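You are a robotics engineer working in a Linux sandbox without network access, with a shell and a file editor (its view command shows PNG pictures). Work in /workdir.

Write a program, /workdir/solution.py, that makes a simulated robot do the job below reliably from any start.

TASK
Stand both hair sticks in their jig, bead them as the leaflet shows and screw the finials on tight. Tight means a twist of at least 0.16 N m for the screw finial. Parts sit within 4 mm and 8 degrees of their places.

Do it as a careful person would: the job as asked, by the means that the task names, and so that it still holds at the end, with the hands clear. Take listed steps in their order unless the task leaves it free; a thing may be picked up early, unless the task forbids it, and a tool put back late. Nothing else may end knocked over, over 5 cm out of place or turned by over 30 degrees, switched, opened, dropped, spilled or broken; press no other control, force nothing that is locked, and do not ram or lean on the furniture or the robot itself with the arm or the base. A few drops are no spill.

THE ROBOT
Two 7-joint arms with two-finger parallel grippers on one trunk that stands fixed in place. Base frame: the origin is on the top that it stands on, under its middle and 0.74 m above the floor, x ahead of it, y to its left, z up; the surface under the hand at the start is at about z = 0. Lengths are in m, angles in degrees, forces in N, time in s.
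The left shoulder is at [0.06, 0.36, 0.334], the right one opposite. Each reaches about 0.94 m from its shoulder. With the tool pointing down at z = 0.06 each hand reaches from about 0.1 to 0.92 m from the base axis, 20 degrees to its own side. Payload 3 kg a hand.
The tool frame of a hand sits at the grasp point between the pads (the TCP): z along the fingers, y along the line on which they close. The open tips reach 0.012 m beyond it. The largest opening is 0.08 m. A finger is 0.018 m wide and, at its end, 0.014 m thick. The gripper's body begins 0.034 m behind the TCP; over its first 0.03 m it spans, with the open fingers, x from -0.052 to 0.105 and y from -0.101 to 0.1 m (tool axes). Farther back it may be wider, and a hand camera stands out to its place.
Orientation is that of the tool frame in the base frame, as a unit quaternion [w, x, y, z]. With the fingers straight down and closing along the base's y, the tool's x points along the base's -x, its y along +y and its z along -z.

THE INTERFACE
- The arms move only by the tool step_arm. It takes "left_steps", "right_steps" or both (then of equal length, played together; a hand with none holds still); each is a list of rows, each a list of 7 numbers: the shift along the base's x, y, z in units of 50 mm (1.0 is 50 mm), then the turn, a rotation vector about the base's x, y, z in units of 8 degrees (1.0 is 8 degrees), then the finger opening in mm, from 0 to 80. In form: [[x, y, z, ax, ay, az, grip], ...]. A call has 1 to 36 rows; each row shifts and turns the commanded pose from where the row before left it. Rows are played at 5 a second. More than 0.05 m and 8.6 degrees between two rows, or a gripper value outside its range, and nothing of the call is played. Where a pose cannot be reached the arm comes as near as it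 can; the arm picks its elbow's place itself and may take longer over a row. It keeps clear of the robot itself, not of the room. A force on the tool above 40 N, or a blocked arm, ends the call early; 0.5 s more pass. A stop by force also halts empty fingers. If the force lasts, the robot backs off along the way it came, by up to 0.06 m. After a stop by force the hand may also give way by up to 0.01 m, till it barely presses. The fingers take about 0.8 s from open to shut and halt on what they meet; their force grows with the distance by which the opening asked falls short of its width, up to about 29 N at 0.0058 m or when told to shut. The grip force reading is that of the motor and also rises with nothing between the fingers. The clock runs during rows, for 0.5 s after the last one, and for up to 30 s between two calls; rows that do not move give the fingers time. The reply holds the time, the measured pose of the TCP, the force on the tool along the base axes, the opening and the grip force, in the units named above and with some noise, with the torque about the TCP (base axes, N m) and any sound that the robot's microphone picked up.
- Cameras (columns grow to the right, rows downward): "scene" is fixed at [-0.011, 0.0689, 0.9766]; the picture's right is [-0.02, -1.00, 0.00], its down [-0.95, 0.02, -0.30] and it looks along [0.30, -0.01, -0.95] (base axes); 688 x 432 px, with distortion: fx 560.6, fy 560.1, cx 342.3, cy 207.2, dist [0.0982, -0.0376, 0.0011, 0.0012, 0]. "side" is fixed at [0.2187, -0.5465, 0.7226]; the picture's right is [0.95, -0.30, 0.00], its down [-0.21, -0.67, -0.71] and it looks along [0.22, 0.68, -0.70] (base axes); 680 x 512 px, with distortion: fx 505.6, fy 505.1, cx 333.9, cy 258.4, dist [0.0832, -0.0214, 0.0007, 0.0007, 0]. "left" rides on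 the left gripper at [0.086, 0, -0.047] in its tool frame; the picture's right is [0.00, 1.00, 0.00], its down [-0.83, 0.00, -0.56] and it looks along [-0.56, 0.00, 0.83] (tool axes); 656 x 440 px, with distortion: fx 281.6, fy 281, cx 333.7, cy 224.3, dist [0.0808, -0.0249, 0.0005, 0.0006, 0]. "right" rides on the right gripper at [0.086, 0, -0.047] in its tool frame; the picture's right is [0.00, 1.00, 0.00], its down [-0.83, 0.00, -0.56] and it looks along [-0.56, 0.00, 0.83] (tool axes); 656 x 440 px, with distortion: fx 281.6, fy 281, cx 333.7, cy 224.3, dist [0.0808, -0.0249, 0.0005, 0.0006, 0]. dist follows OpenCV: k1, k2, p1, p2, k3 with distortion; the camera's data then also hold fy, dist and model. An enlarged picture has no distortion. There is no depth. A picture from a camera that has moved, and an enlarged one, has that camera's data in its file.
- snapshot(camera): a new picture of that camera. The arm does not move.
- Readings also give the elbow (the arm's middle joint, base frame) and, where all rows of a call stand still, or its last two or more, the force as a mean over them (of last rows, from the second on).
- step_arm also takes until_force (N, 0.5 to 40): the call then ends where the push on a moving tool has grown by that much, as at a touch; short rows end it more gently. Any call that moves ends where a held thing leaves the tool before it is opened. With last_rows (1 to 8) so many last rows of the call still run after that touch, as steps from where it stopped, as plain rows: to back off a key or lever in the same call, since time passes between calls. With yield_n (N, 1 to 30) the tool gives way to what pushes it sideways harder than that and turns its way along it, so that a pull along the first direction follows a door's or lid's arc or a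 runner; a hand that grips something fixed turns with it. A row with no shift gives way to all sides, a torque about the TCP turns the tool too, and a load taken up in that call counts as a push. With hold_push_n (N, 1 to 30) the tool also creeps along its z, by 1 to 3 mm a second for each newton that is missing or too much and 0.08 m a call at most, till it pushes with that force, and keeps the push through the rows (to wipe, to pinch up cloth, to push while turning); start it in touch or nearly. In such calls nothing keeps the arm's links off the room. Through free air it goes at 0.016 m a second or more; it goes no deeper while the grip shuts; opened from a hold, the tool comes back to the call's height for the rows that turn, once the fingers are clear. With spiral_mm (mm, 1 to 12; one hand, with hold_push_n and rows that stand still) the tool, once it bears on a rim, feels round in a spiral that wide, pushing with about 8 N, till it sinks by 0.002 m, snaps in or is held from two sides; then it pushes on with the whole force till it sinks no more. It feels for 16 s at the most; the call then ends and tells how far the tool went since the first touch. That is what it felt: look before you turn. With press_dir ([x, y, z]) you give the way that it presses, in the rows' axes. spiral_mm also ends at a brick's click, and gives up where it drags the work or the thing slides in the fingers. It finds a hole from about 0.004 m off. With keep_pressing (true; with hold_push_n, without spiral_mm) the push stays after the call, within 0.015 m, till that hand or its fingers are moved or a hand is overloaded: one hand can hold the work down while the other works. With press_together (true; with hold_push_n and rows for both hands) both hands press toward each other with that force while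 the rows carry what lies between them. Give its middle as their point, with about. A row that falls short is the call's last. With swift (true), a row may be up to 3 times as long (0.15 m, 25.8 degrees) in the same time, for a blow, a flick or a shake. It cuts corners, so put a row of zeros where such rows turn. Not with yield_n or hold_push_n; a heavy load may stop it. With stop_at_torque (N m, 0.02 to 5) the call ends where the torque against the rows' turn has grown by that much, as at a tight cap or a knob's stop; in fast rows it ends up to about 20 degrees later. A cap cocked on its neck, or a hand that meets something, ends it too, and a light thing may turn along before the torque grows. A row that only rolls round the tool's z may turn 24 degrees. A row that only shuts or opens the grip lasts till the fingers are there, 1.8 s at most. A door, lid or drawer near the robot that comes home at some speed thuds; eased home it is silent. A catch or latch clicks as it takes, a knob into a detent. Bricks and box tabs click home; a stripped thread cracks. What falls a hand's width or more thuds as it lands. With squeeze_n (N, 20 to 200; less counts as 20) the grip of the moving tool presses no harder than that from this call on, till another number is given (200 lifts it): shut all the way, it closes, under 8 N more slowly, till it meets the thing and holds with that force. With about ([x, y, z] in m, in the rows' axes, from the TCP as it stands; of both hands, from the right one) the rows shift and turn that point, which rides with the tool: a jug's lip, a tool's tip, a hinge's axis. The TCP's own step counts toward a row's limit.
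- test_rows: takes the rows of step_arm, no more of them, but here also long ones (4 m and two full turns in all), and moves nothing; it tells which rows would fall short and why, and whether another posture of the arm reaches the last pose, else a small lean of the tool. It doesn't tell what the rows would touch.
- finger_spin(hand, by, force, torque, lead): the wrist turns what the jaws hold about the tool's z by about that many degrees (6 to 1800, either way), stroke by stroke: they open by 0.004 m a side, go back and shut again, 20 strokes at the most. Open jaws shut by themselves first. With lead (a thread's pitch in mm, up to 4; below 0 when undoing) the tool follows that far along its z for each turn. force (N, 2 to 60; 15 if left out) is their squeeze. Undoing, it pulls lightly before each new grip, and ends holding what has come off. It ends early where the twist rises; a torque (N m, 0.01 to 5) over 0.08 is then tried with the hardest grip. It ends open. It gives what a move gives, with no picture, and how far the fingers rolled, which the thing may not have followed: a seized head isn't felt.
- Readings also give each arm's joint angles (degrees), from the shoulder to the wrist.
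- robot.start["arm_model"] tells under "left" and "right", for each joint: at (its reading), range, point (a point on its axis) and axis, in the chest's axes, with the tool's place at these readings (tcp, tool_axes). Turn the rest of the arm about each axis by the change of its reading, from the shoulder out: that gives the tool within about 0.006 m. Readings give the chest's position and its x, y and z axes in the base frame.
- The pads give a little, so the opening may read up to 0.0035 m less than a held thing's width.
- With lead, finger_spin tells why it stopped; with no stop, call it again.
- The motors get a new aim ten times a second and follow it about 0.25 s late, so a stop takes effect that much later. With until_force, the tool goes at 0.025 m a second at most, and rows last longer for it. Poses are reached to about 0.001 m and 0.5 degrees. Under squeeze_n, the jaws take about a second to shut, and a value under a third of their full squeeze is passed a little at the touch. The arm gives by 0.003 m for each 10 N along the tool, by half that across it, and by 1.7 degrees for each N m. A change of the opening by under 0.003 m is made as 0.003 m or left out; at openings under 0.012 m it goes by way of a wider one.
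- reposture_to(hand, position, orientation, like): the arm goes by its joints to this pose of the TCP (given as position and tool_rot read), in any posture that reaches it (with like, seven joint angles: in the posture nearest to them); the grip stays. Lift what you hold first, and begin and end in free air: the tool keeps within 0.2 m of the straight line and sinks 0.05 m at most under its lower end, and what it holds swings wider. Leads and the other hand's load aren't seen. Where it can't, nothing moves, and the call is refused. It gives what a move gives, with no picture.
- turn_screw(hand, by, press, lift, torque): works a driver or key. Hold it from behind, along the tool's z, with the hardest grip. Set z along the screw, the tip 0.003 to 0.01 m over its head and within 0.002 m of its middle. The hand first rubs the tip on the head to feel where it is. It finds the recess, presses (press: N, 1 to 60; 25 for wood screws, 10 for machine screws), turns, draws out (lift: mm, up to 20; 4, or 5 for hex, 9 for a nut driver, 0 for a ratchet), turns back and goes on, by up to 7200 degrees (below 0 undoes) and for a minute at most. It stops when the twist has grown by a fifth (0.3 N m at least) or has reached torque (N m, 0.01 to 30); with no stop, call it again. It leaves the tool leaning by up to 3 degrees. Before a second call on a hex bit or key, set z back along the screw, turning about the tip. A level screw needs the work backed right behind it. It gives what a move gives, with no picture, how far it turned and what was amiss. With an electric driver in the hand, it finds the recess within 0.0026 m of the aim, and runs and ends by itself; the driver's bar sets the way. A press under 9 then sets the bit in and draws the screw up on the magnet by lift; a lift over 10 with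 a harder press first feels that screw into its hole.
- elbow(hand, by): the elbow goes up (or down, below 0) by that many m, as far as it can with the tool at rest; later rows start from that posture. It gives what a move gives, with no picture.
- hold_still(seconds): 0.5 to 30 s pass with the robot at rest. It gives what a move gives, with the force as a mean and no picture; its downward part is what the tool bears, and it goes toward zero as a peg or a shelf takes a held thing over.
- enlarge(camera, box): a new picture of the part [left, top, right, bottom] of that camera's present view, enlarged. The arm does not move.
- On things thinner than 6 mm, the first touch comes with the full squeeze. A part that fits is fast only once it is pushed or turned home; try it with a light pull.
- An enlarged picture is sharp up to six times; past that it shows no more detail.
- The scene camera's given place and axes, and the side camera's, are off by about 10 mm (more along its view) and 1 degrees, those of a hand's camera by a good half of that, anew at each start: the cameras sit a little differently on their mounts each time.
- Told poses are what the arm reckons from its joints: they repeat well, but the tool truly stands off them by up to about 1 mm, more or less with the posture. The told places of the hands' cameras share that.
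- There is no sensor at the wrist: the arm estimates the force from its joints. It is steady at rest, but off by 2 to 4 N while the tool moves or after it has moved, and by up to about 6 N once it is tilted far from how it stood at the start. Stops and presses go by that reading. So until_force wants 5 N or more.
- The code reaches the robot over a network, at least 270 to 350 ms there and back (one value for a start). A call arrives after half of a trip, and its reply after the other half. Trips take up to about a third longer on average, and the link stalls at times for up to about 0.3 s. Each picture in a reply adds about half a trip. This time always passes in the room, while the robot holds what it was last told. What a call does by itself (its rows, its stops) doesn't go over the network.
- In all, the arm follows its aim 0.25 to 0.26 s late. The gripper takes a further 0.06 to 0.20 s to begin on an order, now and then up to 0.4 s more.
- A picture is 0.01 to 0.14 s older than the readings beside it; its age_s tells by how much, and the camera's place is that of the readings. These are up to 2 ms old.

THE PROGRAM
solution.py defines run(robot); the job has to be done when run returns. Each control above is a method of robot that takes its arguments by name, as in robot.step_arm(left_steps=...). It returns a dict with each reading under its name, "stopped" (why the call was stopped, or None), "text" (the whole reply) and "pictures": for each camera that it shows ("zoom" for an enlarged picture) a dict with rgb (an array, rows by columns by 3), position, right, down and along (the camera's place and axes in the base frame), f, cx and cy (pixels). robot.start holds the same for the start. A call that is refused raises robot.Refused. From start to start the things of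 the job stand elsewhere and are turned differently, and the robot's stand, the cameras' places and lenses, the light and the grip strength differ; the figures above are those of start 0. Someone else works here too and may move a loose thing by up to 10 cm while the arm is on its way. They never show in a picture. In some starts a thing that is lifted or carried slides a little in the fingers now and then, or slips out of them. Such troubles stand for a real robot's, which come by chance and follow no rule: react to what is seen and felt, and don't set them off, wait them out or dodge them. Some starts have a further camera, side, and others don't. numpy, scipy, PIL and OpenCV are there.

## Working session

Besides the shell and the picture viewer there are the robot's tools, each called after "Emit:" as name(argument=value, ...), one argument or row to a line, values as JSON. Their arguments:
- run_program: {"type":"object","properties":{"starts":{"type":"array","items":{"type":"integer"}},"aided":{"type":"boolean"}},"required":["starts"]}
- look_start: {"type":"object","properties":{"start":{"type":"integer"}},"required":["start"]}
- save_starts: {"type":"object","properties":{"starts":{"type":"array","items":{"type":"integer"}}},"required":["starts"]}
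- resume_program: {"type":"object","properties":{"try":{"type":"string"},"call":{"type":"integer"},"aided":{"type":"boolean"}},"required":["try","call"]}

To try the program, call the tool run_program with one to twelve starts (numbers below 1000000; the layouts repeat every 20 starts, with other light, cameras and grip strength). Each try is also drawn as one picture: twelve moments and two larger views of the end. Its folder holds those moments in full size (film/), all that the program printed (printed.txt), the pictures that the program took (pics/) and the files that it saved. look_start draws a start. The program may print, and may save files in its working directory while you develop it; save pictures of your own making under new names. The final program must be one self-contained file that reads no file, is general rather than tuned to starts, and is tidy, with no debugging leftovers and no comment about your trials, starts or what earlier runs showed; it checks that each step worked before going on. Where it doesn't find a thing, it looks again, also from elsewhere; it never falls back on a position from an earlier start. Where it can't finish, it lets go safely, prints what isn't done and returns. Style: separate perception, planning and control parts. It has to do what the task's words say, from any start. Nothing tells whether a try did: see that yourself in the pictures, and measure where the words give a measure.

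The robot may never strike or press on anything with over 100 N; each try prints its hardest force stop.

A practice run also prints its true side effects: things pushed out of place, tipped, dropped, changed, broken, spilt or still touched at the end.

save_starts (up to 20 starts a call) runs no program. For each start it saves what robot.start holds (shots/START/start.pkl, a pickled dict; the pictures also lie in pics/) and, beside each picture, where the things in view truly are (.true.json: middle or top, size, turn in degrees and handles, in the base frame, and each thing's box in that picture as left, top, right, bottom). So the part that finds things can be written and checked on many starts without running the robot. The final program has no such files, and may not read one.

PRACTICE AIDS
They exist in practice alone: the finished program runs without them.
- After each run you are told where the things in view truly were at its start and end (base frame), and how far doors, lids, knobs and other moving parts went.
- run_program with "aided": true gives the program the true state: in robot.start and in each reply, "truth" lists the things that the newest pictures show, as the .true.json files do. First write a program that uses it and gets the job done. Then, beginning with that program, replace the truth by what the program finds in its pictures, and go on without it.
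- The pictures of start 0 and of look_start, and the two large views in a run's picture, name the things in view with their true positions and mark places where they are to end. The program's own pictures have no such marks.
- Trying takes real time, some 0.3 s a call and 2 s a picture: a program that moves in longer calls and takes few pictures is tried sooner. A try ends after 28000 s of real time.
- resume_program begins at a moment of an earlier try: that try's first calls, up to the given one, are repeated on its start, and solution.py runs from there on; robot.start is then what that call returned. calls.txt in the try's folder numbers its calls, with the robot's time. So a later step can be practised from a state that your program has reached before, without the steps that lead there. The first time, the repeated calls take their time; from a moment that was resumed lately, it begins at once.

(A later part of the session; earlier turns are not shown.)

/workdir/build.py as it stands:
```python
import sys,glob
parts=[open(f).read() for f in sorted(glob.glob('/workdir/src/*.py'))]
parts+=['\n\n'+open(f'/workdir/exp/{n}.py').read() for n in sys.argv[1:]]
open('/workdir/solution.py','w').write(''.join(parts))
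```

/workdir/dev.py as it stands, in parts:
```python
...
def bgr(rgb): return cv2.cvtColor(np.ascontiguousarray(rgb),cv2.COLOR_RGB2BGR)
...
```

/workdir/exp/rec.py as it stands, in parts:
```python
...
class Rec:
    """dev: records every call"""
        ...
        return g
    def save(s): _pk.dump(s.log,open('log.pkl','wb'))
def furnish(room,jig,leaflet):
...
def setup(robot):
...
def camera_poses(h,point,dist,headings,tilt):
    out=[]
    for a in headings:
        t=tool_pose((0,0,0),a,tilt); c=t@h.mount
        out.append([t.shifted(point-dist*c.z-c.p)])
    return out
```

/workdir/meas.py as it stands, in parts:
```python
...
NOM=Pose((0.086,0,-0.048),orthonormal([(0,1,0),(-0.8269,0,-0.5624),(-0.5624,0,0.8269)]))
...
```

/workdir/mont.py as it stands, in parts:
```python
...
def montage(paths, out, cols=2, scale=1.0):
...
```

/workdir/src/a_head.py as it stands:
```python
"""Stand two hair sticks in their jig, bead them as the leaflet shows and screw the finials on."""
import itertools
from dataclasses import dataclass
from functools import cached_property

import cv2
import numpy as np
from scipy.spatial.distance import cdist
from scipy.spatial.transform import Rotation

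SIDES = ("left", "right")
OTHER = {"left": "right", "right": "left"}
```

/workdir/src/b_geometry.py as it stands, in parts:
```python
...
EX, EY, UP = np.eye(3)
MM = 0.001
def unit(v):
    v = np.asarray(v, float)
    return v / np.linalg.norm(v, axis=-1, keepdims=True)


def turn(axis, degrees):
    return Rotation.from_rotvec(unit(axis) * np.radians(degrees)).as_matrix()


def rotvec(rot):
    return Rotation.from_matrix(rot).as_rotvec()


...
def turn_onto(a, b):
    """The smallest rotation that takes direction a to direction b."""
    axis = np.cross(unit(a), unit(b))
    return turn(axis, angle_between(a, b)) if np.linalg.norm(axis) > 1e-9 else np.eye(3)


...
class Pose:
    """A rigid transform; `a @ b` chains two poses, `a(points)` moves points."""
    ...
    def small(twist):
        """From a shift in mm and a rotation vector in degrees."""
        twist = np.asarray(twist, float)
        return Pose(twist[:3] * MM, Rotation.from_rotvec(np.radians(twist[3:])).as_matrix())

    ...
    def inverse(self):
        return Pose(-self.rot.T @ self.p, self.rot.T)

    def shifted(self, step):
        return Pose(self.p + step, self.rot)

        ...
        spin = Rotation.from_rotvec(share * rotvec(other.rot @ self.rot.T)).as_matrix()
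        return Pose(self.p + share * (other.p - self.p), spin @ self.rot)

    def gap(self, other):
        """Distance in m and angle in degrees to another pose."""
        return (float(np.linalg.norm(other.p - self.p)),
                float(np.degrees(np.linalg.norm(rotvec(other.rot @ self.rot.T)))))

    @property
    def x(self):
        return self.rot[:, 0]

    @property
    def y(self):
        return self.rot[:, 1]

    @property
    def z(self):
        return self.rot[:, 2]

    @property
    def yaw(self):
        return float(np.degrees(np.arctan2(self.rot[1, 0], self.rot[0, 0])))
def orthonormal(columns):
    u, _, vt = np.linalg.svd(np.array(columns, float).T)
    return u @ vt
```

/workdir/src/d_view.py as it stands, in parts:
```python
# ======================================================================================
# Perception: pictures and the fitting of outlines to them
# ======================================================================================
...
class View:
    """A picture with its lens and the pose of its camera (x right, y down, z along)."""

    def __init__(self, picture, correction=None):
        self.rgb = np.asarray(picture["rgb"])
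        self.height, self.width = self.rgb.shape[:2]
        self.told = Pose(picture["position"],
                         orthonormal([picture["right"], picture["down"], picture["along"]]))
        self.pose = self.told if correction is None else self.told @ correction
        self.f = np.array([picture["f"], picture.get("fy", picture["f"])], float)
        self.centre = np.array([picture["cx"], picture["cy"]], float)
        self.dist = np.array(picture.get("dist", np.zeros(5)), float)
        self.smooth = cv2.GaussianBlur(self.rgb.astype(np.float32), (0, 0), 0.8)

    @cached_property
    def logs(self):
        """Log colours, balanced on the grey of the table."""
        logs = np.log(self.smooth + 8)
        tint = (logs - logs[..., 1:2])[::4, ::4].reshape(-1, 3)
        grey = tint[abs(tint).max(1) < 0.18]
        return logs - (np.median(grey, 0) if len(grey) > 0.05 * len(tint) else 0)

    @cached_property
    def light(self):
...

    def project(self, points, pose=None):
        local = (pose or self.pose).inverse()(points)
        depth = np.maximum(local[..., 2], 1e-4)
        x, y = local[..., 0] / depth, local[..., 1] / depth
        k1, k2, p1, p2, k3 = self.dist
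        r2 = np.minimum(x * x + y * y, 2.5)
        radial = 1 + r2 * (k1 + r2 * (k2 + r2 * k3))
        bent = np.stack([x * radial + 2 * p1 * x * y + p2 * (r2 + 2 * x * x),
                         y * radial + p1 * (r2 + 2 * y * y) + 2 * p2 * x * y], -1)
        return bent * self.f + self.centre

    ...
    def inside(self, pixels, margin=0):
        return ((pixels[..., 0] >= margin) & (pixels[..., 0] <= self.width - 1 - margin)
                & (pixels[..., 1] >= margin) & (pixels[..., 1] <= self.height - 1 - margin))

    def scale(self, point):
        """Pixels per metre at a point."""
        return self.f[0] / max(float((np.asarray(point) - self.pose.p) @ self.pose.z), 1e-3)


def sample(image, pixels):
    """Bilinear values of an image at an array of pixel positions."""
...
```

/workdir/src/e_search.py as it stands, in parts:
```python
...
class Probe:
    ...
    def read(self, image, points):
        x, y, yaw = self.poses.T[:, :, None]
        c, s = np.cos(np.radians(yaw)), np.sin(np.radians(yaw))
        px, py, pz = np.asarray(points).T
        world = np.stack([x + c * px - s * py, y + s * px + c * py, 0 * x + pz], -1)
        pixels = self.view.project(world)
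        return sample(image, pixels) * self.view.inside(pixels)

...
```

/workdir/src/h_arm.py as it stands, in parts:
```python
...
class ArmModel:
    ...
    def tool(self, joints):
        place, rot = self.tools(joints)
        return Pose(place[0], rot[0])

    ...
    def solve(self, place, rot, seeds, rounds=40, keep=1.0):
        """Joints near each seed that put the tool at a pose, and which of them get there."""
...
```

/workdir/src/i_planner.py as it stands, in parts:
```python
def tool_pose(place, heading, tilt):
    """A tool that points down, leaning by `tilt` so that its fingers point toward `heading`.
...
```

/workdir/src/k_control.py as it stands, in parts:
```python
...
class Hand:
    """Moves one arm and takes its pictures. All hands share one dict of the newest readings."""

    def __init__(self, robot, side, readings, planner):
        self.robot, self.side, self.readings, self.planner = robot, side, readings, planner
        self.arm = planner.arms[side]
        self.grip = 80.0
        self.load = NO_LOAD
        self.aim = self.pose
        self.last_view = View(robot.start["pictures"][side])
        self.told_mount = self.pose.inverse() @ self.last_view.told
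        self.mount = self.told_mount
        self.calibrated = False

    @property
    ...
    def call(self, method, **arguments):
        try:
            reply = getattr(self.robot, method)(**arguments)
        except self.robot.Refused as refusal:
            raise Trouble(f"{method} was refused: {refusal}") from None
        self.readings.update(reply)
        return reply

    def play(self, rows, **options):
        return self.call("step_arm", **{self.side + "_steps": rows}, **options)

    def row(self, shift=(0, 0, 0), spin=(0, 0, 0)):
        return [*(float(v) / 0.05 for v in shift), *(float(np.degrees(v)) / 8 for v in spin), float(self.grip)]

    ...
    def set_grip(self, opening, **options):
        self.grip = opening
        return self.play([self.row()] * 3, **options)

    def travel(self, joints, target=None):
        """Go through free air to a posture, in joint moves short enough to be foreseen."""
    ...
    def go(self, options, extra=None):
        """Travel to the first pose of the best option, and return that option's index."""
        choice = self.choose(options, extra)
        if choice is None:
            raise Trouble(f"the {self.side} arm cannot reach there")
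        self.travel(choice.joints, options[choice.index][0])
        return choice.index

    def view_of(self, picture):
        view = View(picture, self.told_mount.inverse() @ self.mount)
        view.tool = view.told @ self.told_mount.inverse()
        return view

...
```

```bash
cd /workdir; python3 - <<'E'
from meas import *
E3,M3=pickle.load(open('tmp/pad3.pkl','rb'))
C=Pose.small([0,0,-0.5,0,-0.23,0])
print((C(E3*MM)/MM).round(2).tolist())
print(NOM.rot, np.degrees(np.arctan2(0.5624,0.8269)))
E
cat > src/f_fit.py <<'E'


# ======================================================================================
# Perception: fitting the outline of a known shape to the edges in pictures
# ======================================================================================

@dataclass
class Fit:
    """A shape's pose, and the share of its outline that lies on edges."""
    pose: Pose
    support: float


def outline_in(view, shape, pose):
    """The points and tangents (shape frame) of the part of a shape's outline that a view shows."""
    points, tangents = shape.outline(pose.inverse()(view.pose.p))
    placed = pose(points)
    shown = view.inside(view.project(placed), 4) & ~view.hides(placed)
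    return points[shown], tangents[shown]


def pixels_and_normals(view, points, tangents):
    pixels = view.project(points)
    along = view.project(points + 1e-4 * tangents) - pixels
    return pixels, unit(along[..., ::-1] * (1, -1) + 1e-9)


def nearest_edges(view, pixels, normals, reach):
    """For each pixel: how far along its normal a clear edge lies, and whether there is one."""
    step = 0.5
    offsets = np.arange(-reach - 1, reach + 1 + step / 2, step)
    lines = pixels[:, None] + offsets[:, None] * normals[:, None]
    along = (normals[:, ::-1] * (1, -1))[:, None]
    colours = np.mean([sample(view.smooth, lines + shift * along) for shift in (-1.5, 0, 1.5)], 0)
    slope = np.linalg.norm(colours[:, 2:] - colours[:, :-2], axis=-1) / (2 * step)
    before, here, after = slope[:, :-2], slope[:, 1:-1], slope[:, 2:]
    offsets = offsets[2:-2]
    peaks = here * ((here > before) & (here >= after))
    pick = np.arange(len(pixels)), np.argmax(peaks * np.exp(-0.5 * (offsets / reach) ** 2), 1)
    bend = np.minimum(before[pick] - 2 * here[pick] + after[pick], -1e-6)
    return offsets[pick[1]] + step * np.clip(0.5 * (before[pick] - after[pick]) / bend, -1, 1), peaks[pick] > 3.0


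def fit_outline(sightings, guess, spread, start=None, reaches=(8, 5, 3, 2)):
    """Moves a shape till its outline lies on the edges of all views.

    `sightings` pairs each view with the shape as it shows there. `spread` tells how far the pose
    may be from the guess: mm along and degrees about the shape's own axes.
    """
    stiffness = np.diag(1 / np.maximum(spread, 1e-3) ** 2)
    twist = np.zeros(6) if start is None else (guess.inverse() @ start).twist
    support = 0.0
    for reach in reaches:
        pose = guess @ Pose.small(twist)
        matches, count = [], 0
        for view, shape in sightings:
            points, tangents = outline_in(view, shape, pose)
            if len(points):
                pixels, normals = pixels_and_normals(view, pose(points), tangents @ pose.rot.T)
                offsets, clear = nearest_edges(view, pixels, normals, reach)
                matches.append((view, points[clear], (pixels + offsets[:, None] * normals)[clear], normals[clear]))
                count += len(points)
        if sum(len(match[1]) for match in matches) < 8:
            return Fit(guess, 0.0)

        def misses(tried):
            moved = guess @ Pose.small(tried)
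            return np.concatenate([((view.project(moved(points)) - edges) * normals).sum(1)
                                   for view, points, edges, normals in matches])

        for _ in range(3):
            now = misses(twist)
            jacobian = np.stack([(misses(twist + 1e-3 * axis) - now) / 1e-3 for axis in np.eye(6)], 1)
            weighted = jacobian.T / (1 + (now / max(0.5, reach / 4)) ** 2)
            twist = twist - np.linalg.solve(weighted @ jacobian + stiffness, weighted @ now + stiffness @ twist)
        support = np.sum(abs(misses(twist)) < 1.2) / count
    return Fit(guess @ Pose.small(twist), float(support))


def grid(*spans):
    """All twists (mm, degrees) on a grid; each span is (axis, half range, step)."""
    axes = [np.linspace(-half, half, 2 * int(np.ceil(half / step)) + 1) for _, half, step in spans]
    twists = np.zeros((int(np.prod([len(axis) for axis in axes])), 6))
    twists[:, [span[0] for span in spans]] = np.stack(np.meshgrid(*axes), -1).reshape(len(twists), -1)
    return twists


def scan(sightings, guess, twists, blur):
    """The pose, among small moves of the guess, whose outline meets the most edges."""
    rots = guess.rot @ Rotation.from_rotvec(np.radians(twists[:, 3:])).as_matrix()
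    places = guess(twists[:, :3] * MM)
    scores = np.zeros(len(twists))
    for view, shape in sightings:
        points, tangents = outline_in(view, shape, guess)
        if not len(points):
            continue
        slopes = view.slopes(blur * MM * view.scale(guess(points.mean(0))))
        for part in np.array_split(np.arange(len(twists)), len(twists) // 3000 + 1):
            moved = points @ rots[part].transpose(0, 2, 1) + places[part, None]
            pixels, normals = pixels_and_normals(view, moved, tangents @ rots[part].transpose(0, 2, 1))
            xx, xy, yy = np.moveaxis(sample(slopes, pixels), -1, 0)
            across = xx * normals[..., 0] ** 2 + 2 * xy * normals[..., 0] * normals[..., 1] + yy * normals[..., 1] ** 2
            clear = np.sqrt(np.maximum(across, 0)) - np.sqrt(np.maximum(xx + yy - across, 0))
            scores[part] += (np.maximum(clear, 0) / (abs(clear) + 20) * view.inside(pixels)).sum(1)
    return guess @ Pose.small(twists[np.argmax(scores)])
E
cat > src/g_shapes.py <<'E'


# ======================================================================================
# Perception: the shapes that are fitted
# ======================================================================================

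class Wire:
    """Straight edges, given in mm by their two ends, that show from wherever they are looked at."""

    def __init__(self, edges, step=0.8):
        points, tangents = [], []
        for first, last in np.array(edges, float):
            count = int(np.linalg.norm(last - first) / step) + 2
            points += list(np.linspace(first, last, count) * MM)
            tangents += [unit(last - first)] * count
        self.points, self.tangents = np.array(points), np.array(tangents)

    def outline(self, eye):
        return self.points, self.tangents


class Solid:
    """A body made of convex pieces, each given in mm by points on its surface."""

    def __init__(self, *pieces, step=1.0, wire=None):
        self.pieces = [np.array(piece, float) * MM for piece in pieces]
        self.step, self.wire = step * MM, wire

    def outline(self, eye):
        facing = turn_onto(np.concatenate(self.pieces).mean(0) - eye, UP)

        def flattened(points):
            local = (points - eye) @ facing.T
            return np.float32(1000 * local[:, :2] / np.maximum(local[:, 2:], 1e-3))

        loops = [piece[cv2.convexHull(flattened(piece), returnPoints=False)[:, 0]] for piece in self.pieces]
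        found = [self.wire.outline(eye)] if self.wire else []
        for loop in loops:
            sides = np.roll(loop, -1, 0) - loop
            lengths = np.linalg.norm(sides, axis=1)
            marks = np.arange(self.step / 2, lengths.sum(), self.step)
            side = np.searchsorted(np.cumsum(lengths), marks)
            tangents = unit(sides[side])
            points = loop[side] + tangents * (marks - np.cumsum(lengths)[side] + lengths[side])[:, None]
            free = np.ones(len(points), bool)
            for other in loops:
                if other is not loop:
                    border = flattened(other)
                    free &= [cv2.pointPolygonTest(border, tuple(map(float, spot)), True) < -2
                             for spot in flattened(points)]
            found.append((points[free], tangents[free]))
        return tuple(np.concatenate(column) for column in zip(*found))


def turned(profile, sides=72):
    """Points on a surface of revolution, from (height, radius) pairs."""
    angles = np.linspace(0, 2 * np.pi, sides, endpoint=False)
    return [(radius * np.cos(a), radius * np.sin(a), z) for z, radius in profile for a in angles]


# The edges of a finger's dark pad that the hand camera sees; y counts outward from its face.
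PAD_EDGES = np.array([[(6.67, 1.05, 10.23), (7.29, 8.02, 9.93)], [(8.80, 9.44, -5.46), (8.69, 9.51, 6.53)],
                      [(-8.75, 1.00, -6.48), (-8.81, 7.01, -6.60)], [(-8.85, 0.06, -5.84), (-8.76, -0.03, -0.54)],
                      [(-8.92, 0.04, 5.00), (-8.70, 0.04, 7.49)], [(-6.04, 0.08, 10.93), (-3.07, 0.06, 11.19)]])


def pads(opening, fingers=(-1, 1)):
    """The pads in the tool's frame, at an opening in mm."""
    return Wire(np.concatenate([(PAD_EDGES + (0, opening / 2, 0)) * (1, finger, 1) for finger in fingers]))


def hand_boxes(opening):
    """Corners (tool frame) of boxes round the parts of the hand that can hide things from its camera."""
    half = opening / 2
    finger = [((-9, half + 0.5, -7), (9, half + 15, 11.5)), ((-10.5, half + 7, -40), (10.5, half + 27, -6))]
    boxes = [np.array(box) * (1, side, 1) for box in finger for side in (-1, 1)]
    return np.array(boxes + [((-31, -100, -90), (31, 100, -38))]) * MM
E
python3 - <<'E'
import re
p='/workdir/src/b_geometry.py'; s=open(p).read()
s=s.replace('''    @property
    def x(self):''','''    @property
    def twist(self):
        """The shift in mm and the rotation vector in degrees."""
        return np.r_[self.p / MM, np.degrees(rotvec(self.rot))]

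    @property
    def x(self):''')
open(p,'w').write(s)
p='/workdir/src/d_view.py'; s=open(p).read()
s=s.replace("# Perception: pictures and the fitting of outlines to them","# Perception: pictures")
s=s.replace('''    """A picture with its lens and the pose of its camera (x right, y down, z along)."""

    def __init__(self, picture, correction=None):
        self.rgb = np.asarray(picture["rgb"])
        self.height, self.width = self.rgb.shape[:2]
        self.told = Pose(picture["position"],
                         orthonormal([picture["right"], picture["down"], picture["along"]]))
        self.pose = self.told if correction is None else self.told @ correction
''','''    """A picture with its lens and the pose of its camera (x right, y down, z along).

    A hand camera's view also has the tool's pose, and boxes in the tool's frame that hide things.
    """

    def __init__(self, picture):
        self.rgb = np.asarray(picture["rgb"])
        self.height, self.width = self.rgb.shape[:2]
        self.pose = Pose(picture["position"],
                         orthonormal([picture["right"], picture["down"], picture["along"]]))
        self.tool, self.boxes = Pose(), np.zeros((0, 2, 3))
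''')
s=s.replace('''    def project(self, points, pose=None):
        local = (pose or self.pose).inverse()(points)
''','''    def slopes(self, blur):
        """The products xx, xy and yy of the colours' slopes, at a blur given in pixels."""
        blur = max(blur, 1.0)
        soft = cv2.GaussianBlur(self.smooth, (0, 0), blur)
        dx, dy = (cv2.Sobel(soft, -1, *order) * (blur / 3.2) for order in ((1, 0), (0, 1)))
        return np.float32(np.stack([(dx * dx).sum(-1), (dx * dy).sum(-1), (dy * dy).sum(-1)], -1))

    def hides(self, points):
        """Which points lie behind the hand."""
        eye, local = self.tool.inverse()(self.pose.p), self.tool.inverse()(points)
        cuts = (self.boxes - eye) / (local - eye + 1e-12)[:, None, None]
        enter, leave = cuts.min(2).max(-1), cuts.max(2).min(-1)
        return ((enter < leave) & (enter < 1) & (leave > 0)).any(-1)

    def project(self, points):
        local = self.pose.inverse()(points)
''')
open(p,'w').write(s)
E
```

```text
[[[6.67, 1.05, 10.23], [7.29, 8.02, 9.93]], [[8.8, 9.44, -5.46], [8.69, 9.51, 6.53]], [[-8.75, 1.0, -6.47], [-8.8, 7.01, -6.6]], [[-8.85, 0.06, -5.83], [-8.76, -0.03, -0.54]], [[-8.92, 0.04, 5.01], [-8.71, 0.04, 7.48]], [[-6.04, 0.08, 10.93], [-3.07, 0.06, 11.19]], [[8.56, 1.01, -6.36], [8.84, 7.51, -6.54]]]
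[[ 0.     -0.8269 -0.5624]
 [ 1.      0.      0.    ]
 [ 0.     -0.5624  0.8269]] 34.220818960711995
```

```bash
cd /workdir; cat > src/ga_eye.py <<'E'


# ======================================================================================
# Perception: a hand's camera
# ======================================================================================

TOLD_MOUNT = Pose((0.0858, 0, -0.0474), turn(EY, -34.22) @ turn(UP, 90))


class Eye:
    """Takes a hand camera's pictures and places them by where the camera truly sits on the hand."""

    def __init__(self, robot, hand):
        self.robot, self.hand = robot, hand
        self.lens = View(robot.start["pictures"][hand.side])
        self.offset = self.lens.pose.p - (hand.pose @ TOLD_MOUNT).p
        self.mount = TOLD_MOUNT
        self.calibrated = False

    def placed(self, picture):
        view = View(picture)
        view.tool = view.pose.shifted(-self.offset) @ TOLD_MOUNT.inverse()
        view.pose = view.tool @ self.mount
        view.boxes = hand_boxes(self.hand.opening)
        return view

    def look(self):
        return self.placed(self.robot.snapshot(camera=self.hand.side)["pictures"][self.hand.side])

    def zoom(self, points, margin=0.0):
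        """An enlarged picture that holds the given points and a margin round them."""
        self.lens.pose = self.hand.pose @ self.mount
        corners = np.array(list(itertools.product((-margin, margin), repeat=3)))
        pixels = self.lens.project((np.atleast_2d(points)[:, None] + corners).reshape(-1, 3))
        size = np.array([self.lens.width, self.lens.height], float)
        pixels = np.clip(pixels, 0, size)
        half = size * np.clip((np.ptp(pixels, axis=0) / size).max(), 1 / 6, 1) / 2
        middle = np.clip((pixels.min(0) + pixels.max(0)) / 2, half, size - half)
        box = [int(round(v)) for v in (*(middle - half), *(middle + half))]
        return self.placed(self.robot.enlarge(camera=self.hand.side, box=box)["pictures"]["zoom"])

    def sight_pads(self, view, fingers):
        view = view.from_tool()
        view.boxes = view.boxes[:0]
        return view, pads(min(self.hand.opening, 80.0), fingers)

    def find_pads(self):
        """Roughly places the camera on the hand, by both pads in one picture."""
        self.mount = TOLD_MOUNT
        sightings = [self.sight_pads(self.zoom(self.hand.pose(pads(self.hand.opening).points), 14 * MM), (-1, 1))]
        rough = scan(sightings, Pose(), grid((0, 16, 1.3), (1, 16, 1.3), (2, 16, 1.3)), blur=0.7)
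        fit = fit_outline(sightings, rough, (3, 3, 3, 0.3, 0.3, 0.3), reaches=(5, 3, 2))
        self.mount = fit.pose.inverse() @ self.mount

    def study_pads(self):
        """A close picture of each pad."""
        return [self.sight_pads(self.zoom(self.hand.pose(pads(self.hand.opening, [finger]).points), 4 * MM), [finger])
                for finger in (-1, 1)]

    def settle_mount(self, sightings):
        """Finely places the camera on the hand, by close pictures of the pads at several openings."""
        fit = fit_outline(sightings, Pose(), (3, 3, 3, 1.5, 1.5, 1.5), reaches=(14, 9, 5, 3, 2))
        self.mount = fit.pose.inverse() @ self.mount
        self.calibrated = fit.support > 0.8
        return fit
E
python3 - <<'E'
p='/workdir/src/d_view.py'; s=open(p).read()
s=s.replace('''    @cached_property
    def logs(self):''','''    def from_tool(self):
        """The same view with the tool's frame as its world."""
        view = copy.copy(self)
        view.pose, view.tool = self.tool.inverse() @ self.pose, Pose()
        return view

    @cached_property
    def logs(self):''')
open(p,'w').write(s)
p='/workdir/src/a_head.py'; s=open(p).read()
s=s.replace("import itertools","import copy\nimport itertools"); open(p,'w').write(s)
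p='/workdir/src/k_control.py'; s=open(p).read()
s=s[:s.index("\n    def view_of")]
s=s.replace('''        self.last_view = View(robot.start["pictures"][side])
        self.told_mount = self.pose.inverse() @ self.last_view.told
        self.mount = self.told_mount
        self.calibrated = False
''','''        self.eye = Eye(robot, self)
''')
s=s.replace('''Moves one arm and takes its pictures.''','Moves one arm.')
s+='''
    def calibrate(self):
        """Find where the camera sits on the hand, by looking at the empty fingers."""
        self.set_grip(24)
        self.eye.find_pads()
        sightings = self.eye.study_pads()
        self.set_grip(80)
        return self.eye.settle_mount(sightings + self.eye.study_pads())
'''
s=s.replace("return self.play([self.row()] * 3, **options)","return self.play([self.row()] * 3, **options)")
open(p,'w').write(s)
p='/workdir/exp/rec.py'; s=open(p).read()
s=s.replace("t@h.mount","t@h.eye.mount")
s=s.replace('''    def save(s):''','''    def note(s,tag,**kw): s.log.append(('note',kw,{},tag))
    def save(s):''')
s+='''
def keep(robot,tag,view):
    robot.note(tag,pose=(view.pose.p,view.pose.rot),tool=(view.tool.p,view.tool.rot),boxes=view.boxes)
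def truth_of(robot,name): return [t for t in robot.start['truth'] if t['name']==name]
'''
open(p,'w').write(s)
E
cat > exp/e3.py <<'E'
def run(robot):
    robot=Rec(robot)
    try:
        H,F,pl=setup(robot)
        h=H['left']; r=H['right']
        for k in (h,r):
            f=k.calibrate(); print(k.side,f.support,(TOLD_MOUNT.inverse()@k.eye.mount).twist.round(2))
        parts=[truth_of(robot,n)[0] for n in ('round bead','barrel bead','spacer bead','screw finial')]
        h.set_grip(50)
        for t in parts:
            c=np.array(t['centre'])
            for a,tilt,dz in [(0,0,.035),(90,0,.035),(180,0,.035),(270,0,.035),(45,-40,.05)]:
                try: h.go([[tool_pose(c+UP*dz,a+d,tilt)] for d in (0,15,-15)])
                except Trouble as e: print(a,e); continue
                h.call('hold_still',seconds=0.5)
                keep(robot,t['name'],h.eye.zoom(c,12*MM))
        h.set_grip(80); h.travel(pl.RESTING)
        rest=F['rest']; ry=rest.yaw
        for name,x in (('tip',-.06),('collar',.038),('end',.1)):
            c=rest((x,-.025,.025))
            for a,tilt,dz in [(90,0,.035),(-90,0,.035),(90,-45,.05),(0,0,.035),(180,0,.035)]:
                try: r.go([[tool_pose(c+UP*dz,ry+a+d,tilt)] for d in (0,15,-15)])
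                except Trouble as e: print(a,e); continue
                r.call('hold_still',seconds=0.5)
                keep(robot,name,r.eye.zoom(c,(16 if name=='tip' else 10)*MM))
    finally: robot.save()
E
cat >> meas.py <<'E'
def kept(run):
    """(tag, View) for pictures noted by keep()"""
    L=pickle.load(open(f'/workdir/runs/{run}/log.pkl','rb')); out=[]; pic=None
    for n,kw,r,tag in L:
        if n in('snapshot','enlarge'): pic=list(r['pictures'].values())[0]
        if n=='note' and 'pose' in kw:
            v=View(pic); v.pose=Pose(*kw['pose']); v.tool=Pose(*kw['tool']); v.boxes=kw['boxes']; out.append((tag,v))
    return out
def overlay(v,shape,pose,col=(0,255,0),im=None):
    im=bgr(v.rgb) if im is None else im
    P,_=outline_in(v,shape,pose)
    if len(P):
      for u in v.project(pose(P)): cv2.circle(im,tuple(np.round(u*16).astype(int)),14,col,-1,cv2.LINE_AA,4)
    return im
E
python3 build.py rec e3
```

```text
(no output)
```

Emit:
run_program(
  starts=[0],
  aided=true,
)

```text
start 0: the program ran to its end; ended at 241 s after 146 calls; force stops 0; side effects: none; picture: runs/006_start0/film.png
truly, at the start (base frame, m): hair stick middle [0.238, 0.312, 0.025], turned 15.0 degrees; spacer bead middle [0.303, -0.137, 0.024], turned -66.0 degrees; round bead middle [0.236, -0.222, 0.028], turned -66.0 degrees; barrel bead middle [0.239, -0.111, 0.028], turned -66.0 degrees; round bead middle [0.347, -0.117, 0.028], turned -66.0 degrees; spacer bead middle [0.279, -0.202, 0.024], turned -66.0 degrees; hair stick middle [0.287, 0.324, 0.025], turned 15.0 degrees; round bead middle [0.195, -0.131, 0.028], turned -66.0 degrees; barrel bead middle [0.323, -0.183, 0.028], turned -66.0 degrees; barrel bead middle [0.259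, -0.157, 0.028], turned -66.0 degrees; round bead middle [0.326, -0.072, 0.028], turned -66.0 degrees; screw finial middle [0.215, -0.176, 0.03], turned 114.0 degrees; screw finial middle [0.367, -0.163, 0.03], turned 114.0 degrees; leaflet middle [0.59, 0.056, 0.133], turned -81.0 degrees; stick rest middle [0.258, 0.334, 0.011], turned -75.0 degrees; bead board middle [0.281, -0.147, 0.013], turned -66.0 degrees
truly, at the end (base frame, m): hair stick middle [0.238, 0.312, 0.025], turned 15.0 degrees; spacer bead middle [0.303, -0.137, 0.024], turned -66.0 degrees; round bead middle [0.236, -0.222, 0.028], turned -66.0 degrees; barrel bead middle [0.239, -0.111, 0.028], turned -66.0 degrees; round bead middle [0.347, -0.117, 0.028], turned -66.0 degrees; spacer bead middle [0.279, -0.202, 0.024], turned -66.0 degrees; hair stick middle [0.287, 0.324, 0.025], turned 15.0 degrees; round bead middle [0.195, -0.131, 0.028], turned -66.0 degrees; barrel bead middle [0.323, -0.183, 0.028], turned -66.0 degrees; barrel bead middle [0.259, -0.157, 0.028], turned -66.0 degrees; round bead middle [0.326, -0.072, 0.028], turned -66.0 degrees; screw finial middle [0.215, -0.176, 0.03], turned 114.0 degrees; screw finial middle [0.367, -0.163, 0.03], turned 114.0 degrees; stick rest middle [0.258, 0.334, 0.011], turned -75.0 degrees; leaflet middle [0.59, 0.056, 0.133], turned -81.0 degrees; bead board middle [0.281, -0.147, 0.013], turned -66.0 degrees
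left 0.9952830188679245 [ 2.47 -1.39  8.32 -0.14  0.17 -0.9 ]
right 0.9952830188679245 [ 0.87 -3.95 -4.46 -0.07 -0.07 -0.  ]
90 the right arm cannot reach there
-90 the right arm cannot reach there
90 the right arm cannot reach there
0 the right arm cannot reach there
180 the right arm cannot reach there
```

```bash
cd /workdir; python3 - <<'E'
from meas import *
K=kept('006_start0'); print([t for t,v in K])
montage([bgr(v.rgb)[:,108:548] for t,v in K[:20]],'tmp/m.png',5,0.7)
montage([bgr(v.rgb) for t,v in K[20:]],'tmp/m2.png',3,0.75)
E
```

```text
['round bead', 'round bead', 'round bead', 'round bead', 'round bead', 'barrel bead', 'barrel bead', 'barrel bead', 'barrel bead', 'barrel bead', 'spacer bead', 'spacer bead', 'spacer bead', 'spacer bead', 'spacer bead', 'screw finial', 'screw finial', 'screw finial', 'screw finial', 'screw finial', 'collar', 'collar', 'collar', 'collar', 'collar', 'end', 'end', 'end', 'end', 'end']
```

View /workdir/tmp/m.png

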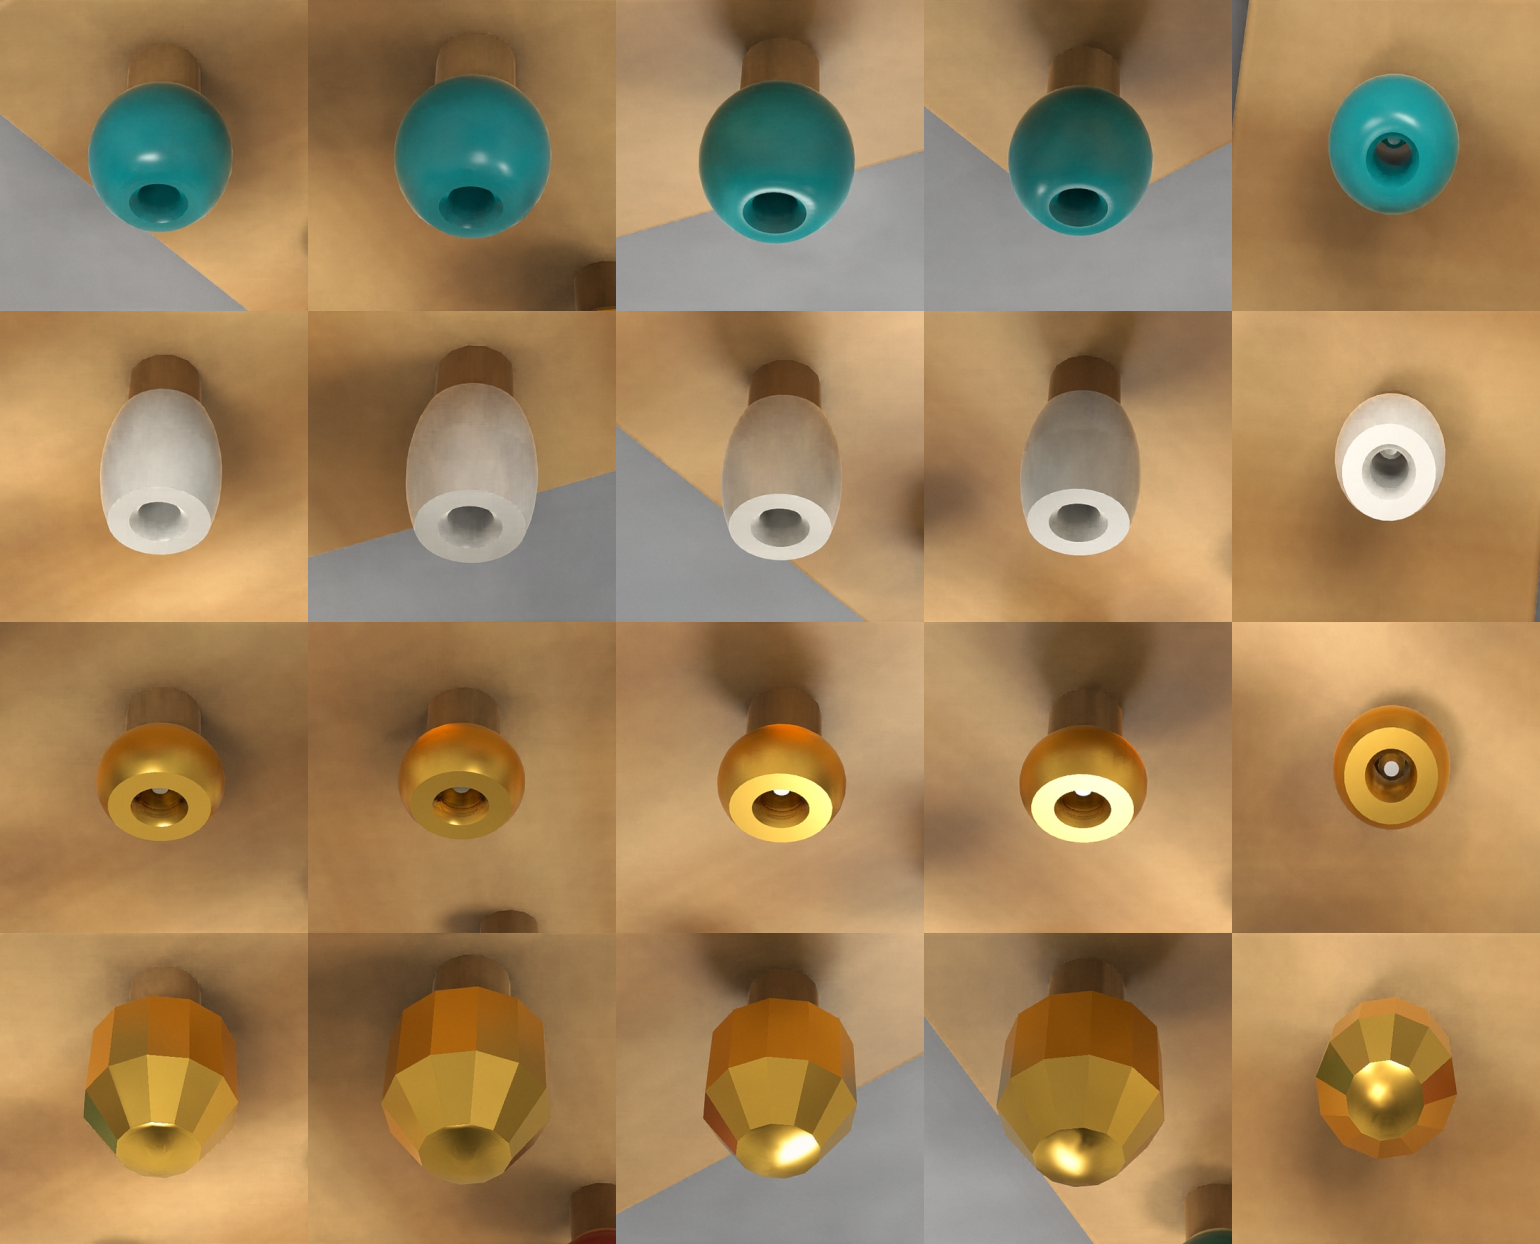

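View /workdir/tmp/m2.png

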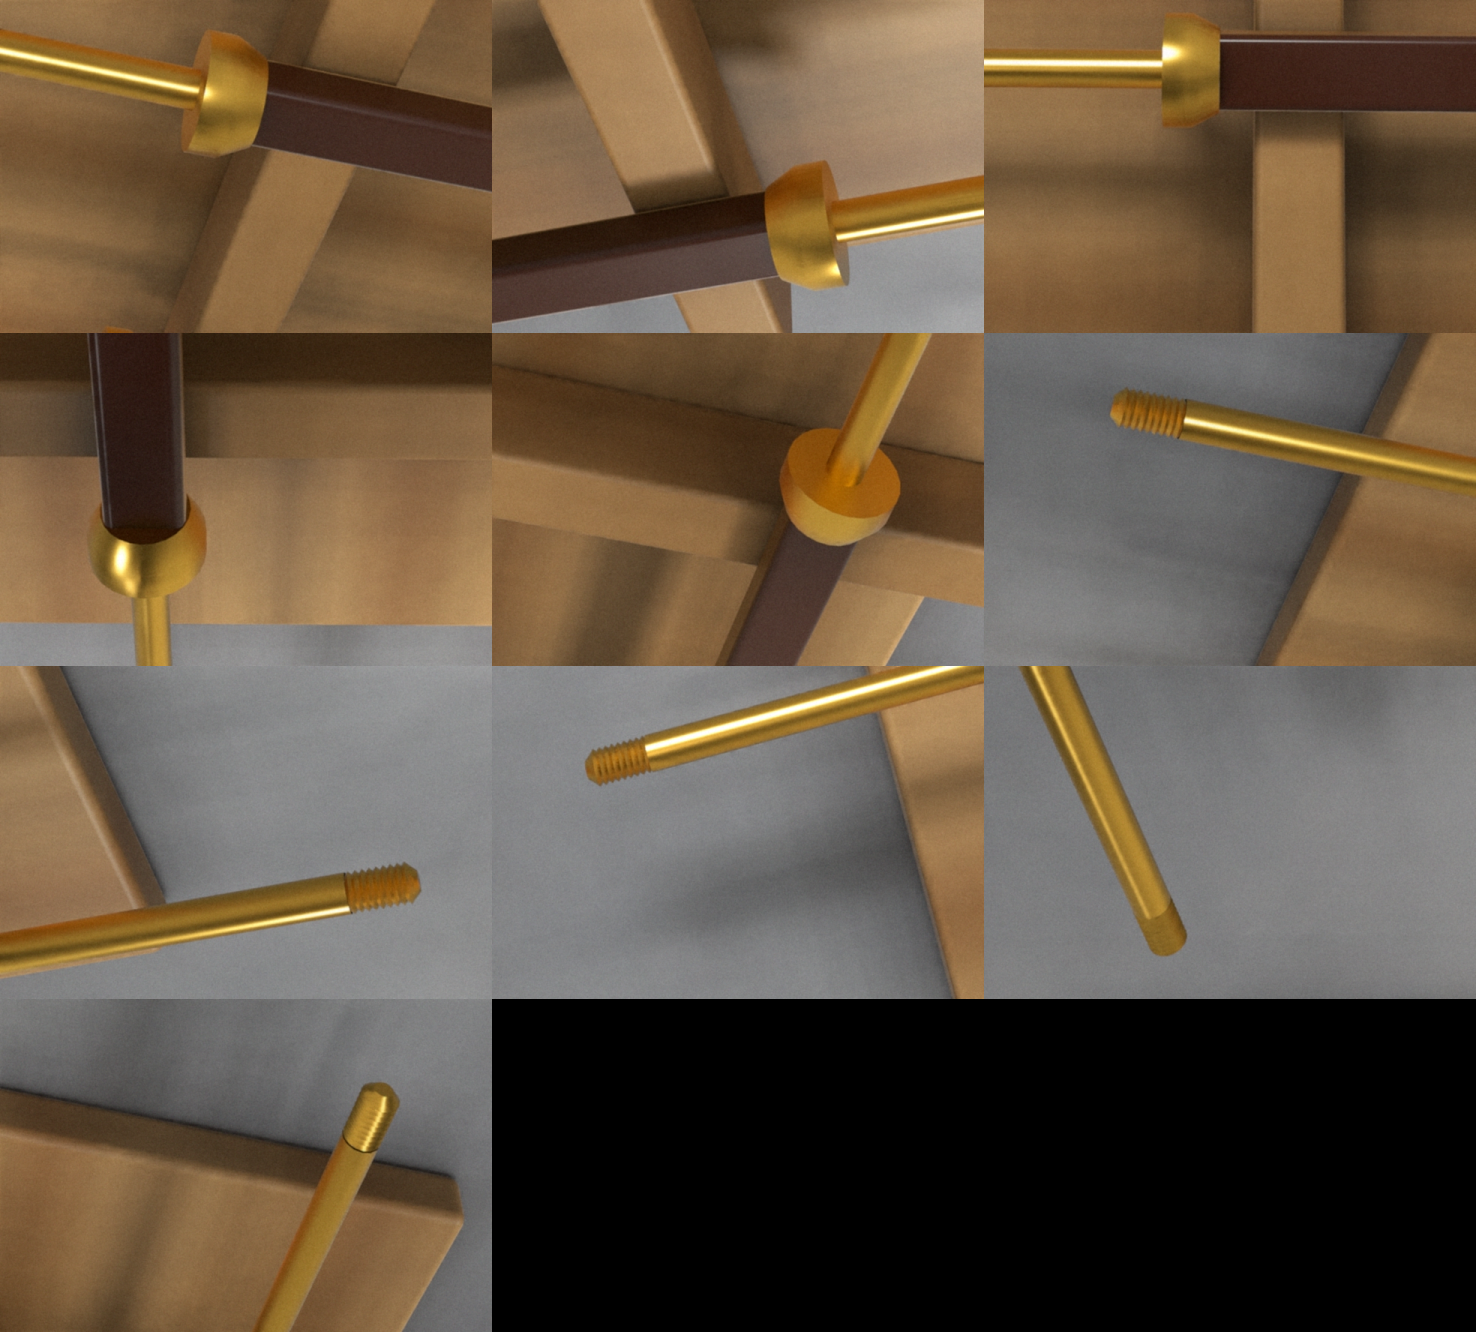

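```bash
cd /workdir; cat >> meas.py <<'E'
def hull_px(v,P):
    px=v.project(P); idx=cv2.convexHull(np.float32(px),returnPoints=False)[:,0]; return px[idx]
def sdist(H,E):
    a=H; d=np.roll(H,-1,0)-H; L=np.linalg.norm(d,axis=1); k=L>1e-6; a=a[k]; d=d[k]/L[k,None]
    n=np.stack([d[:,1],-d[:,0]],-1); n*=np.sign(((a-H.mean(0))*n).sum(1))[:,None]
    return ((E[:,None]-a)*n).sum(-1).max(1)
def shapefit(views,model,x,prior,reaches,union=0,show=None):
    """model(x,i)->list of world point sets (convex pieces); first `union` pieces hide one another"""
    x=np.array(x,float); x0=x.copy(); Pm=np.diag(1/np.array(prior,float)**2)
    for reach in reaches:
        obs=[]
        for i,v in enumerate(views):
            Hs=[hull_px(v,P) for P in model(x,i)]
            for k,H in enumerate(Hs):
                d=np.roll(H,-1,0)-H; L=np.linalg.norm(d,axis=1); m=np.arange(2,L.sum(),5.0); j=np.searchsorted(np.cumsum(L),m)
                t=d[j]/L[j,None]; px=H[j]+t*(m-np.cumsum(L)[j]+L[j])[:,None]; n=t[:,::-1]*(1,-1)
                ok=v.inside(px,5)
                if k<union:
                    for k2 in range(union):
                        if k2!=k: ok&=sdist(Hs[k2],px)>3
                if ok.sum()==0: continue
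                off,c=nearest_edges(v,px[ok],n[ok],reach); obs.append((i,k,(px[ok]+off[:,None]*n[ok])[c],px[ok]))
        def res(x):
            Ms={i:model(x,i) for i in range(len(views))}
            return np.concatenate([sdist(hull_px(views[i],Ms[i][k]),E) for i,k,E,_ in obs])
        for it in range(2):
            r=res(x); J=np.stack([(res(x+1e-2*e)-r)/1e-2 for e in np.eye(len(x))],1)
            w=1/(1+(r/max(.5,reach/4))**2)
            x=x-np.linalg.solve(J.T@(J*w[:,None])+Pm,J.T@(w*r)+Pm@(x-x0))
    r=res(x); print('n',len(r),'med',np.median(abs(r)).round(2),'in',np.mean(abs(r)<1.2).round(2))
    if show is not None:
        for i,v in enumerate(views):
            im=bgr(v.rgb)
            for j,k,E,px in obs:
                if j==i:
                    for u in px: cv2.circle(im,tuple(np.round(u*16).astype(int)),14,(0,255,0),-1,cv2.LINE_AA,4)
            show.append(im)
    return x
E
python3 - <<'E'
from meas import *
K=kept('006_start0'); show=[]
u=np.linspace(-1,1,21)
def bead(x):
    h,rm,re,rh,q=x
    r=re+(rm-re)*((1-u**2)+q*u**2*(1-u**2))
    return [turned(list(zip((u+1)*h/2,r)),48),turned([(h,re)],48),turned([(h,rh)],48)]
def ball(x):
    h,R,rh=x
    a=np.arcsin(h/2/R)*u
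    return [turned(list(zip(h/2+R*np.sin(a),R*np.cos(a))),48),turned([(h,rh)],48)]
def finial(x):
    r0,z1,r1,z2,r2,z3,r3,yaw=x
    R=turn(UP,yaw)
    return [np.array(turned([(0,r0),(z1,r1),(z2,r2),(z3,r3)],12))@R.T, np.array(turned([(z3,r3)],12))@R.T]
for name,c,f,x0,pr in [('round bead',(.236,-.222,.02),ball,[15,8,3.2],[1,1,1]),('barrel bead',(.239,-.111,.02),bead,[16,6.5,5.5,3.2,0],[1,1,1,1,.3]),
   ('spacer bead',(.303,-.137,.02),bead,[8,7,5.5,3.2,0],[1,1,1,1,.3]),('screw finial',(.215,-.176,.02),finial,[6,3,8,12,8,20,4.2,-66],[2,2,2,2,2,2,2,10])]:
    V=[v for t,v in K if t==name]
    S=Solid(*f(x0)[:1]); 
    P=[scan([(v,S)],Pose(c),grid((0,4,.4),(1,4,.4)),.3).p for v in V]; print((np.array(P)*1000).round(1)); c=np.median(P,0)
    n=len(x0)
    def model(x,i): return [(np.array(p)+x[n:n+3]+x[n+3+3*i:n+6+3*i])*MM+c for p in f(x[:n])]
    x=shapefit(V,model,np.r_[x0,np.zeros(18)],pr+[2,2,2]+[.15]*15,[14,10,7,5,3,3],show=show)
    print(name,x[:n].round(2),(c*1000+x[n:n+3]).round(2),x[n+3:].round(2))
montage([i[:,108:548] for i in show],'tmp/m.png',5,0.7)
E
```

```text
[[ 235.6 -223.2   20. ]
 [ 234.8 -218.4   20. ]
 [ 234.  -223.2   20. ]
 [ 236.  -222.    20. ]
 [ 236.  -222.    20. ]]
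n 679 med 0.62 in 0.7
round bead [16.64  8.66  3.46] [ 235.25 -221.84   19.47] [-0.15 -0.09 -0.15 -0.08  0.06  0.11  0.02 -0.15 -0.09  0.02 -0.11 -0.11  0.18  0.29  0.23]
[[ 240.6 -110.6   20. ]
 [ 239.  -109.8   20. ]
 [ 236.6 -109.8   20. ]
 [ 237.4 -111.8   20. ]
 [ 239.8 -109.8   20. ]]
n 639 med 1.16 in 0.51
barrel bead [15.33  7.14  5.89  3.27 -0.47] [ 238.93 -110.16   20.66] [ 0.1  -0.24 -0.01 -0.27  0.16  0.38  0.02 -0.31 -0.33  0.01  0.22 -0.17  0.15  0.16  0.14]
[[ 302.6 -138.2   20. ]
 [ 301.  -135.8   20. ]
 [ 300.2 -137.8   20. ]
 [ 301.8 -139.8   20. ]
 [ 303.8 -135.    20. ]]
n 536 med 1.03 in 0.56
spacer bead [ 8.21  7.02  4.9   2.8  -0.38] [ 301.91 -137.53   19.84] [ 0.09 -0.09  0.1   0.05  0.14  0.2   0.04 -0.5  -0.17 -0.31  0.25 -0.16  0.13  0.21  0.03]
[[ 214.6 -178.    20. ]
 [ 213.4 -176.4   20. ]
 [ 214.6 -174.8   20. ]
 [ 216.6 -176.4   20. ]
 [ 216.2 -177.2   20. ]]
n 850 med 0.12 in 0.89
screw finial [  6.     3.75   9.54  11.77   7.71  19.84   5.01 -65.92] [ 214.88 -176.22   20.26] [-0.02  0.05 -0.05 -0.29 -0.23  0.09 -0.14 -0.22  0.02  0.25 -0.05 -0.11  0.21  0.45  0.06]
```

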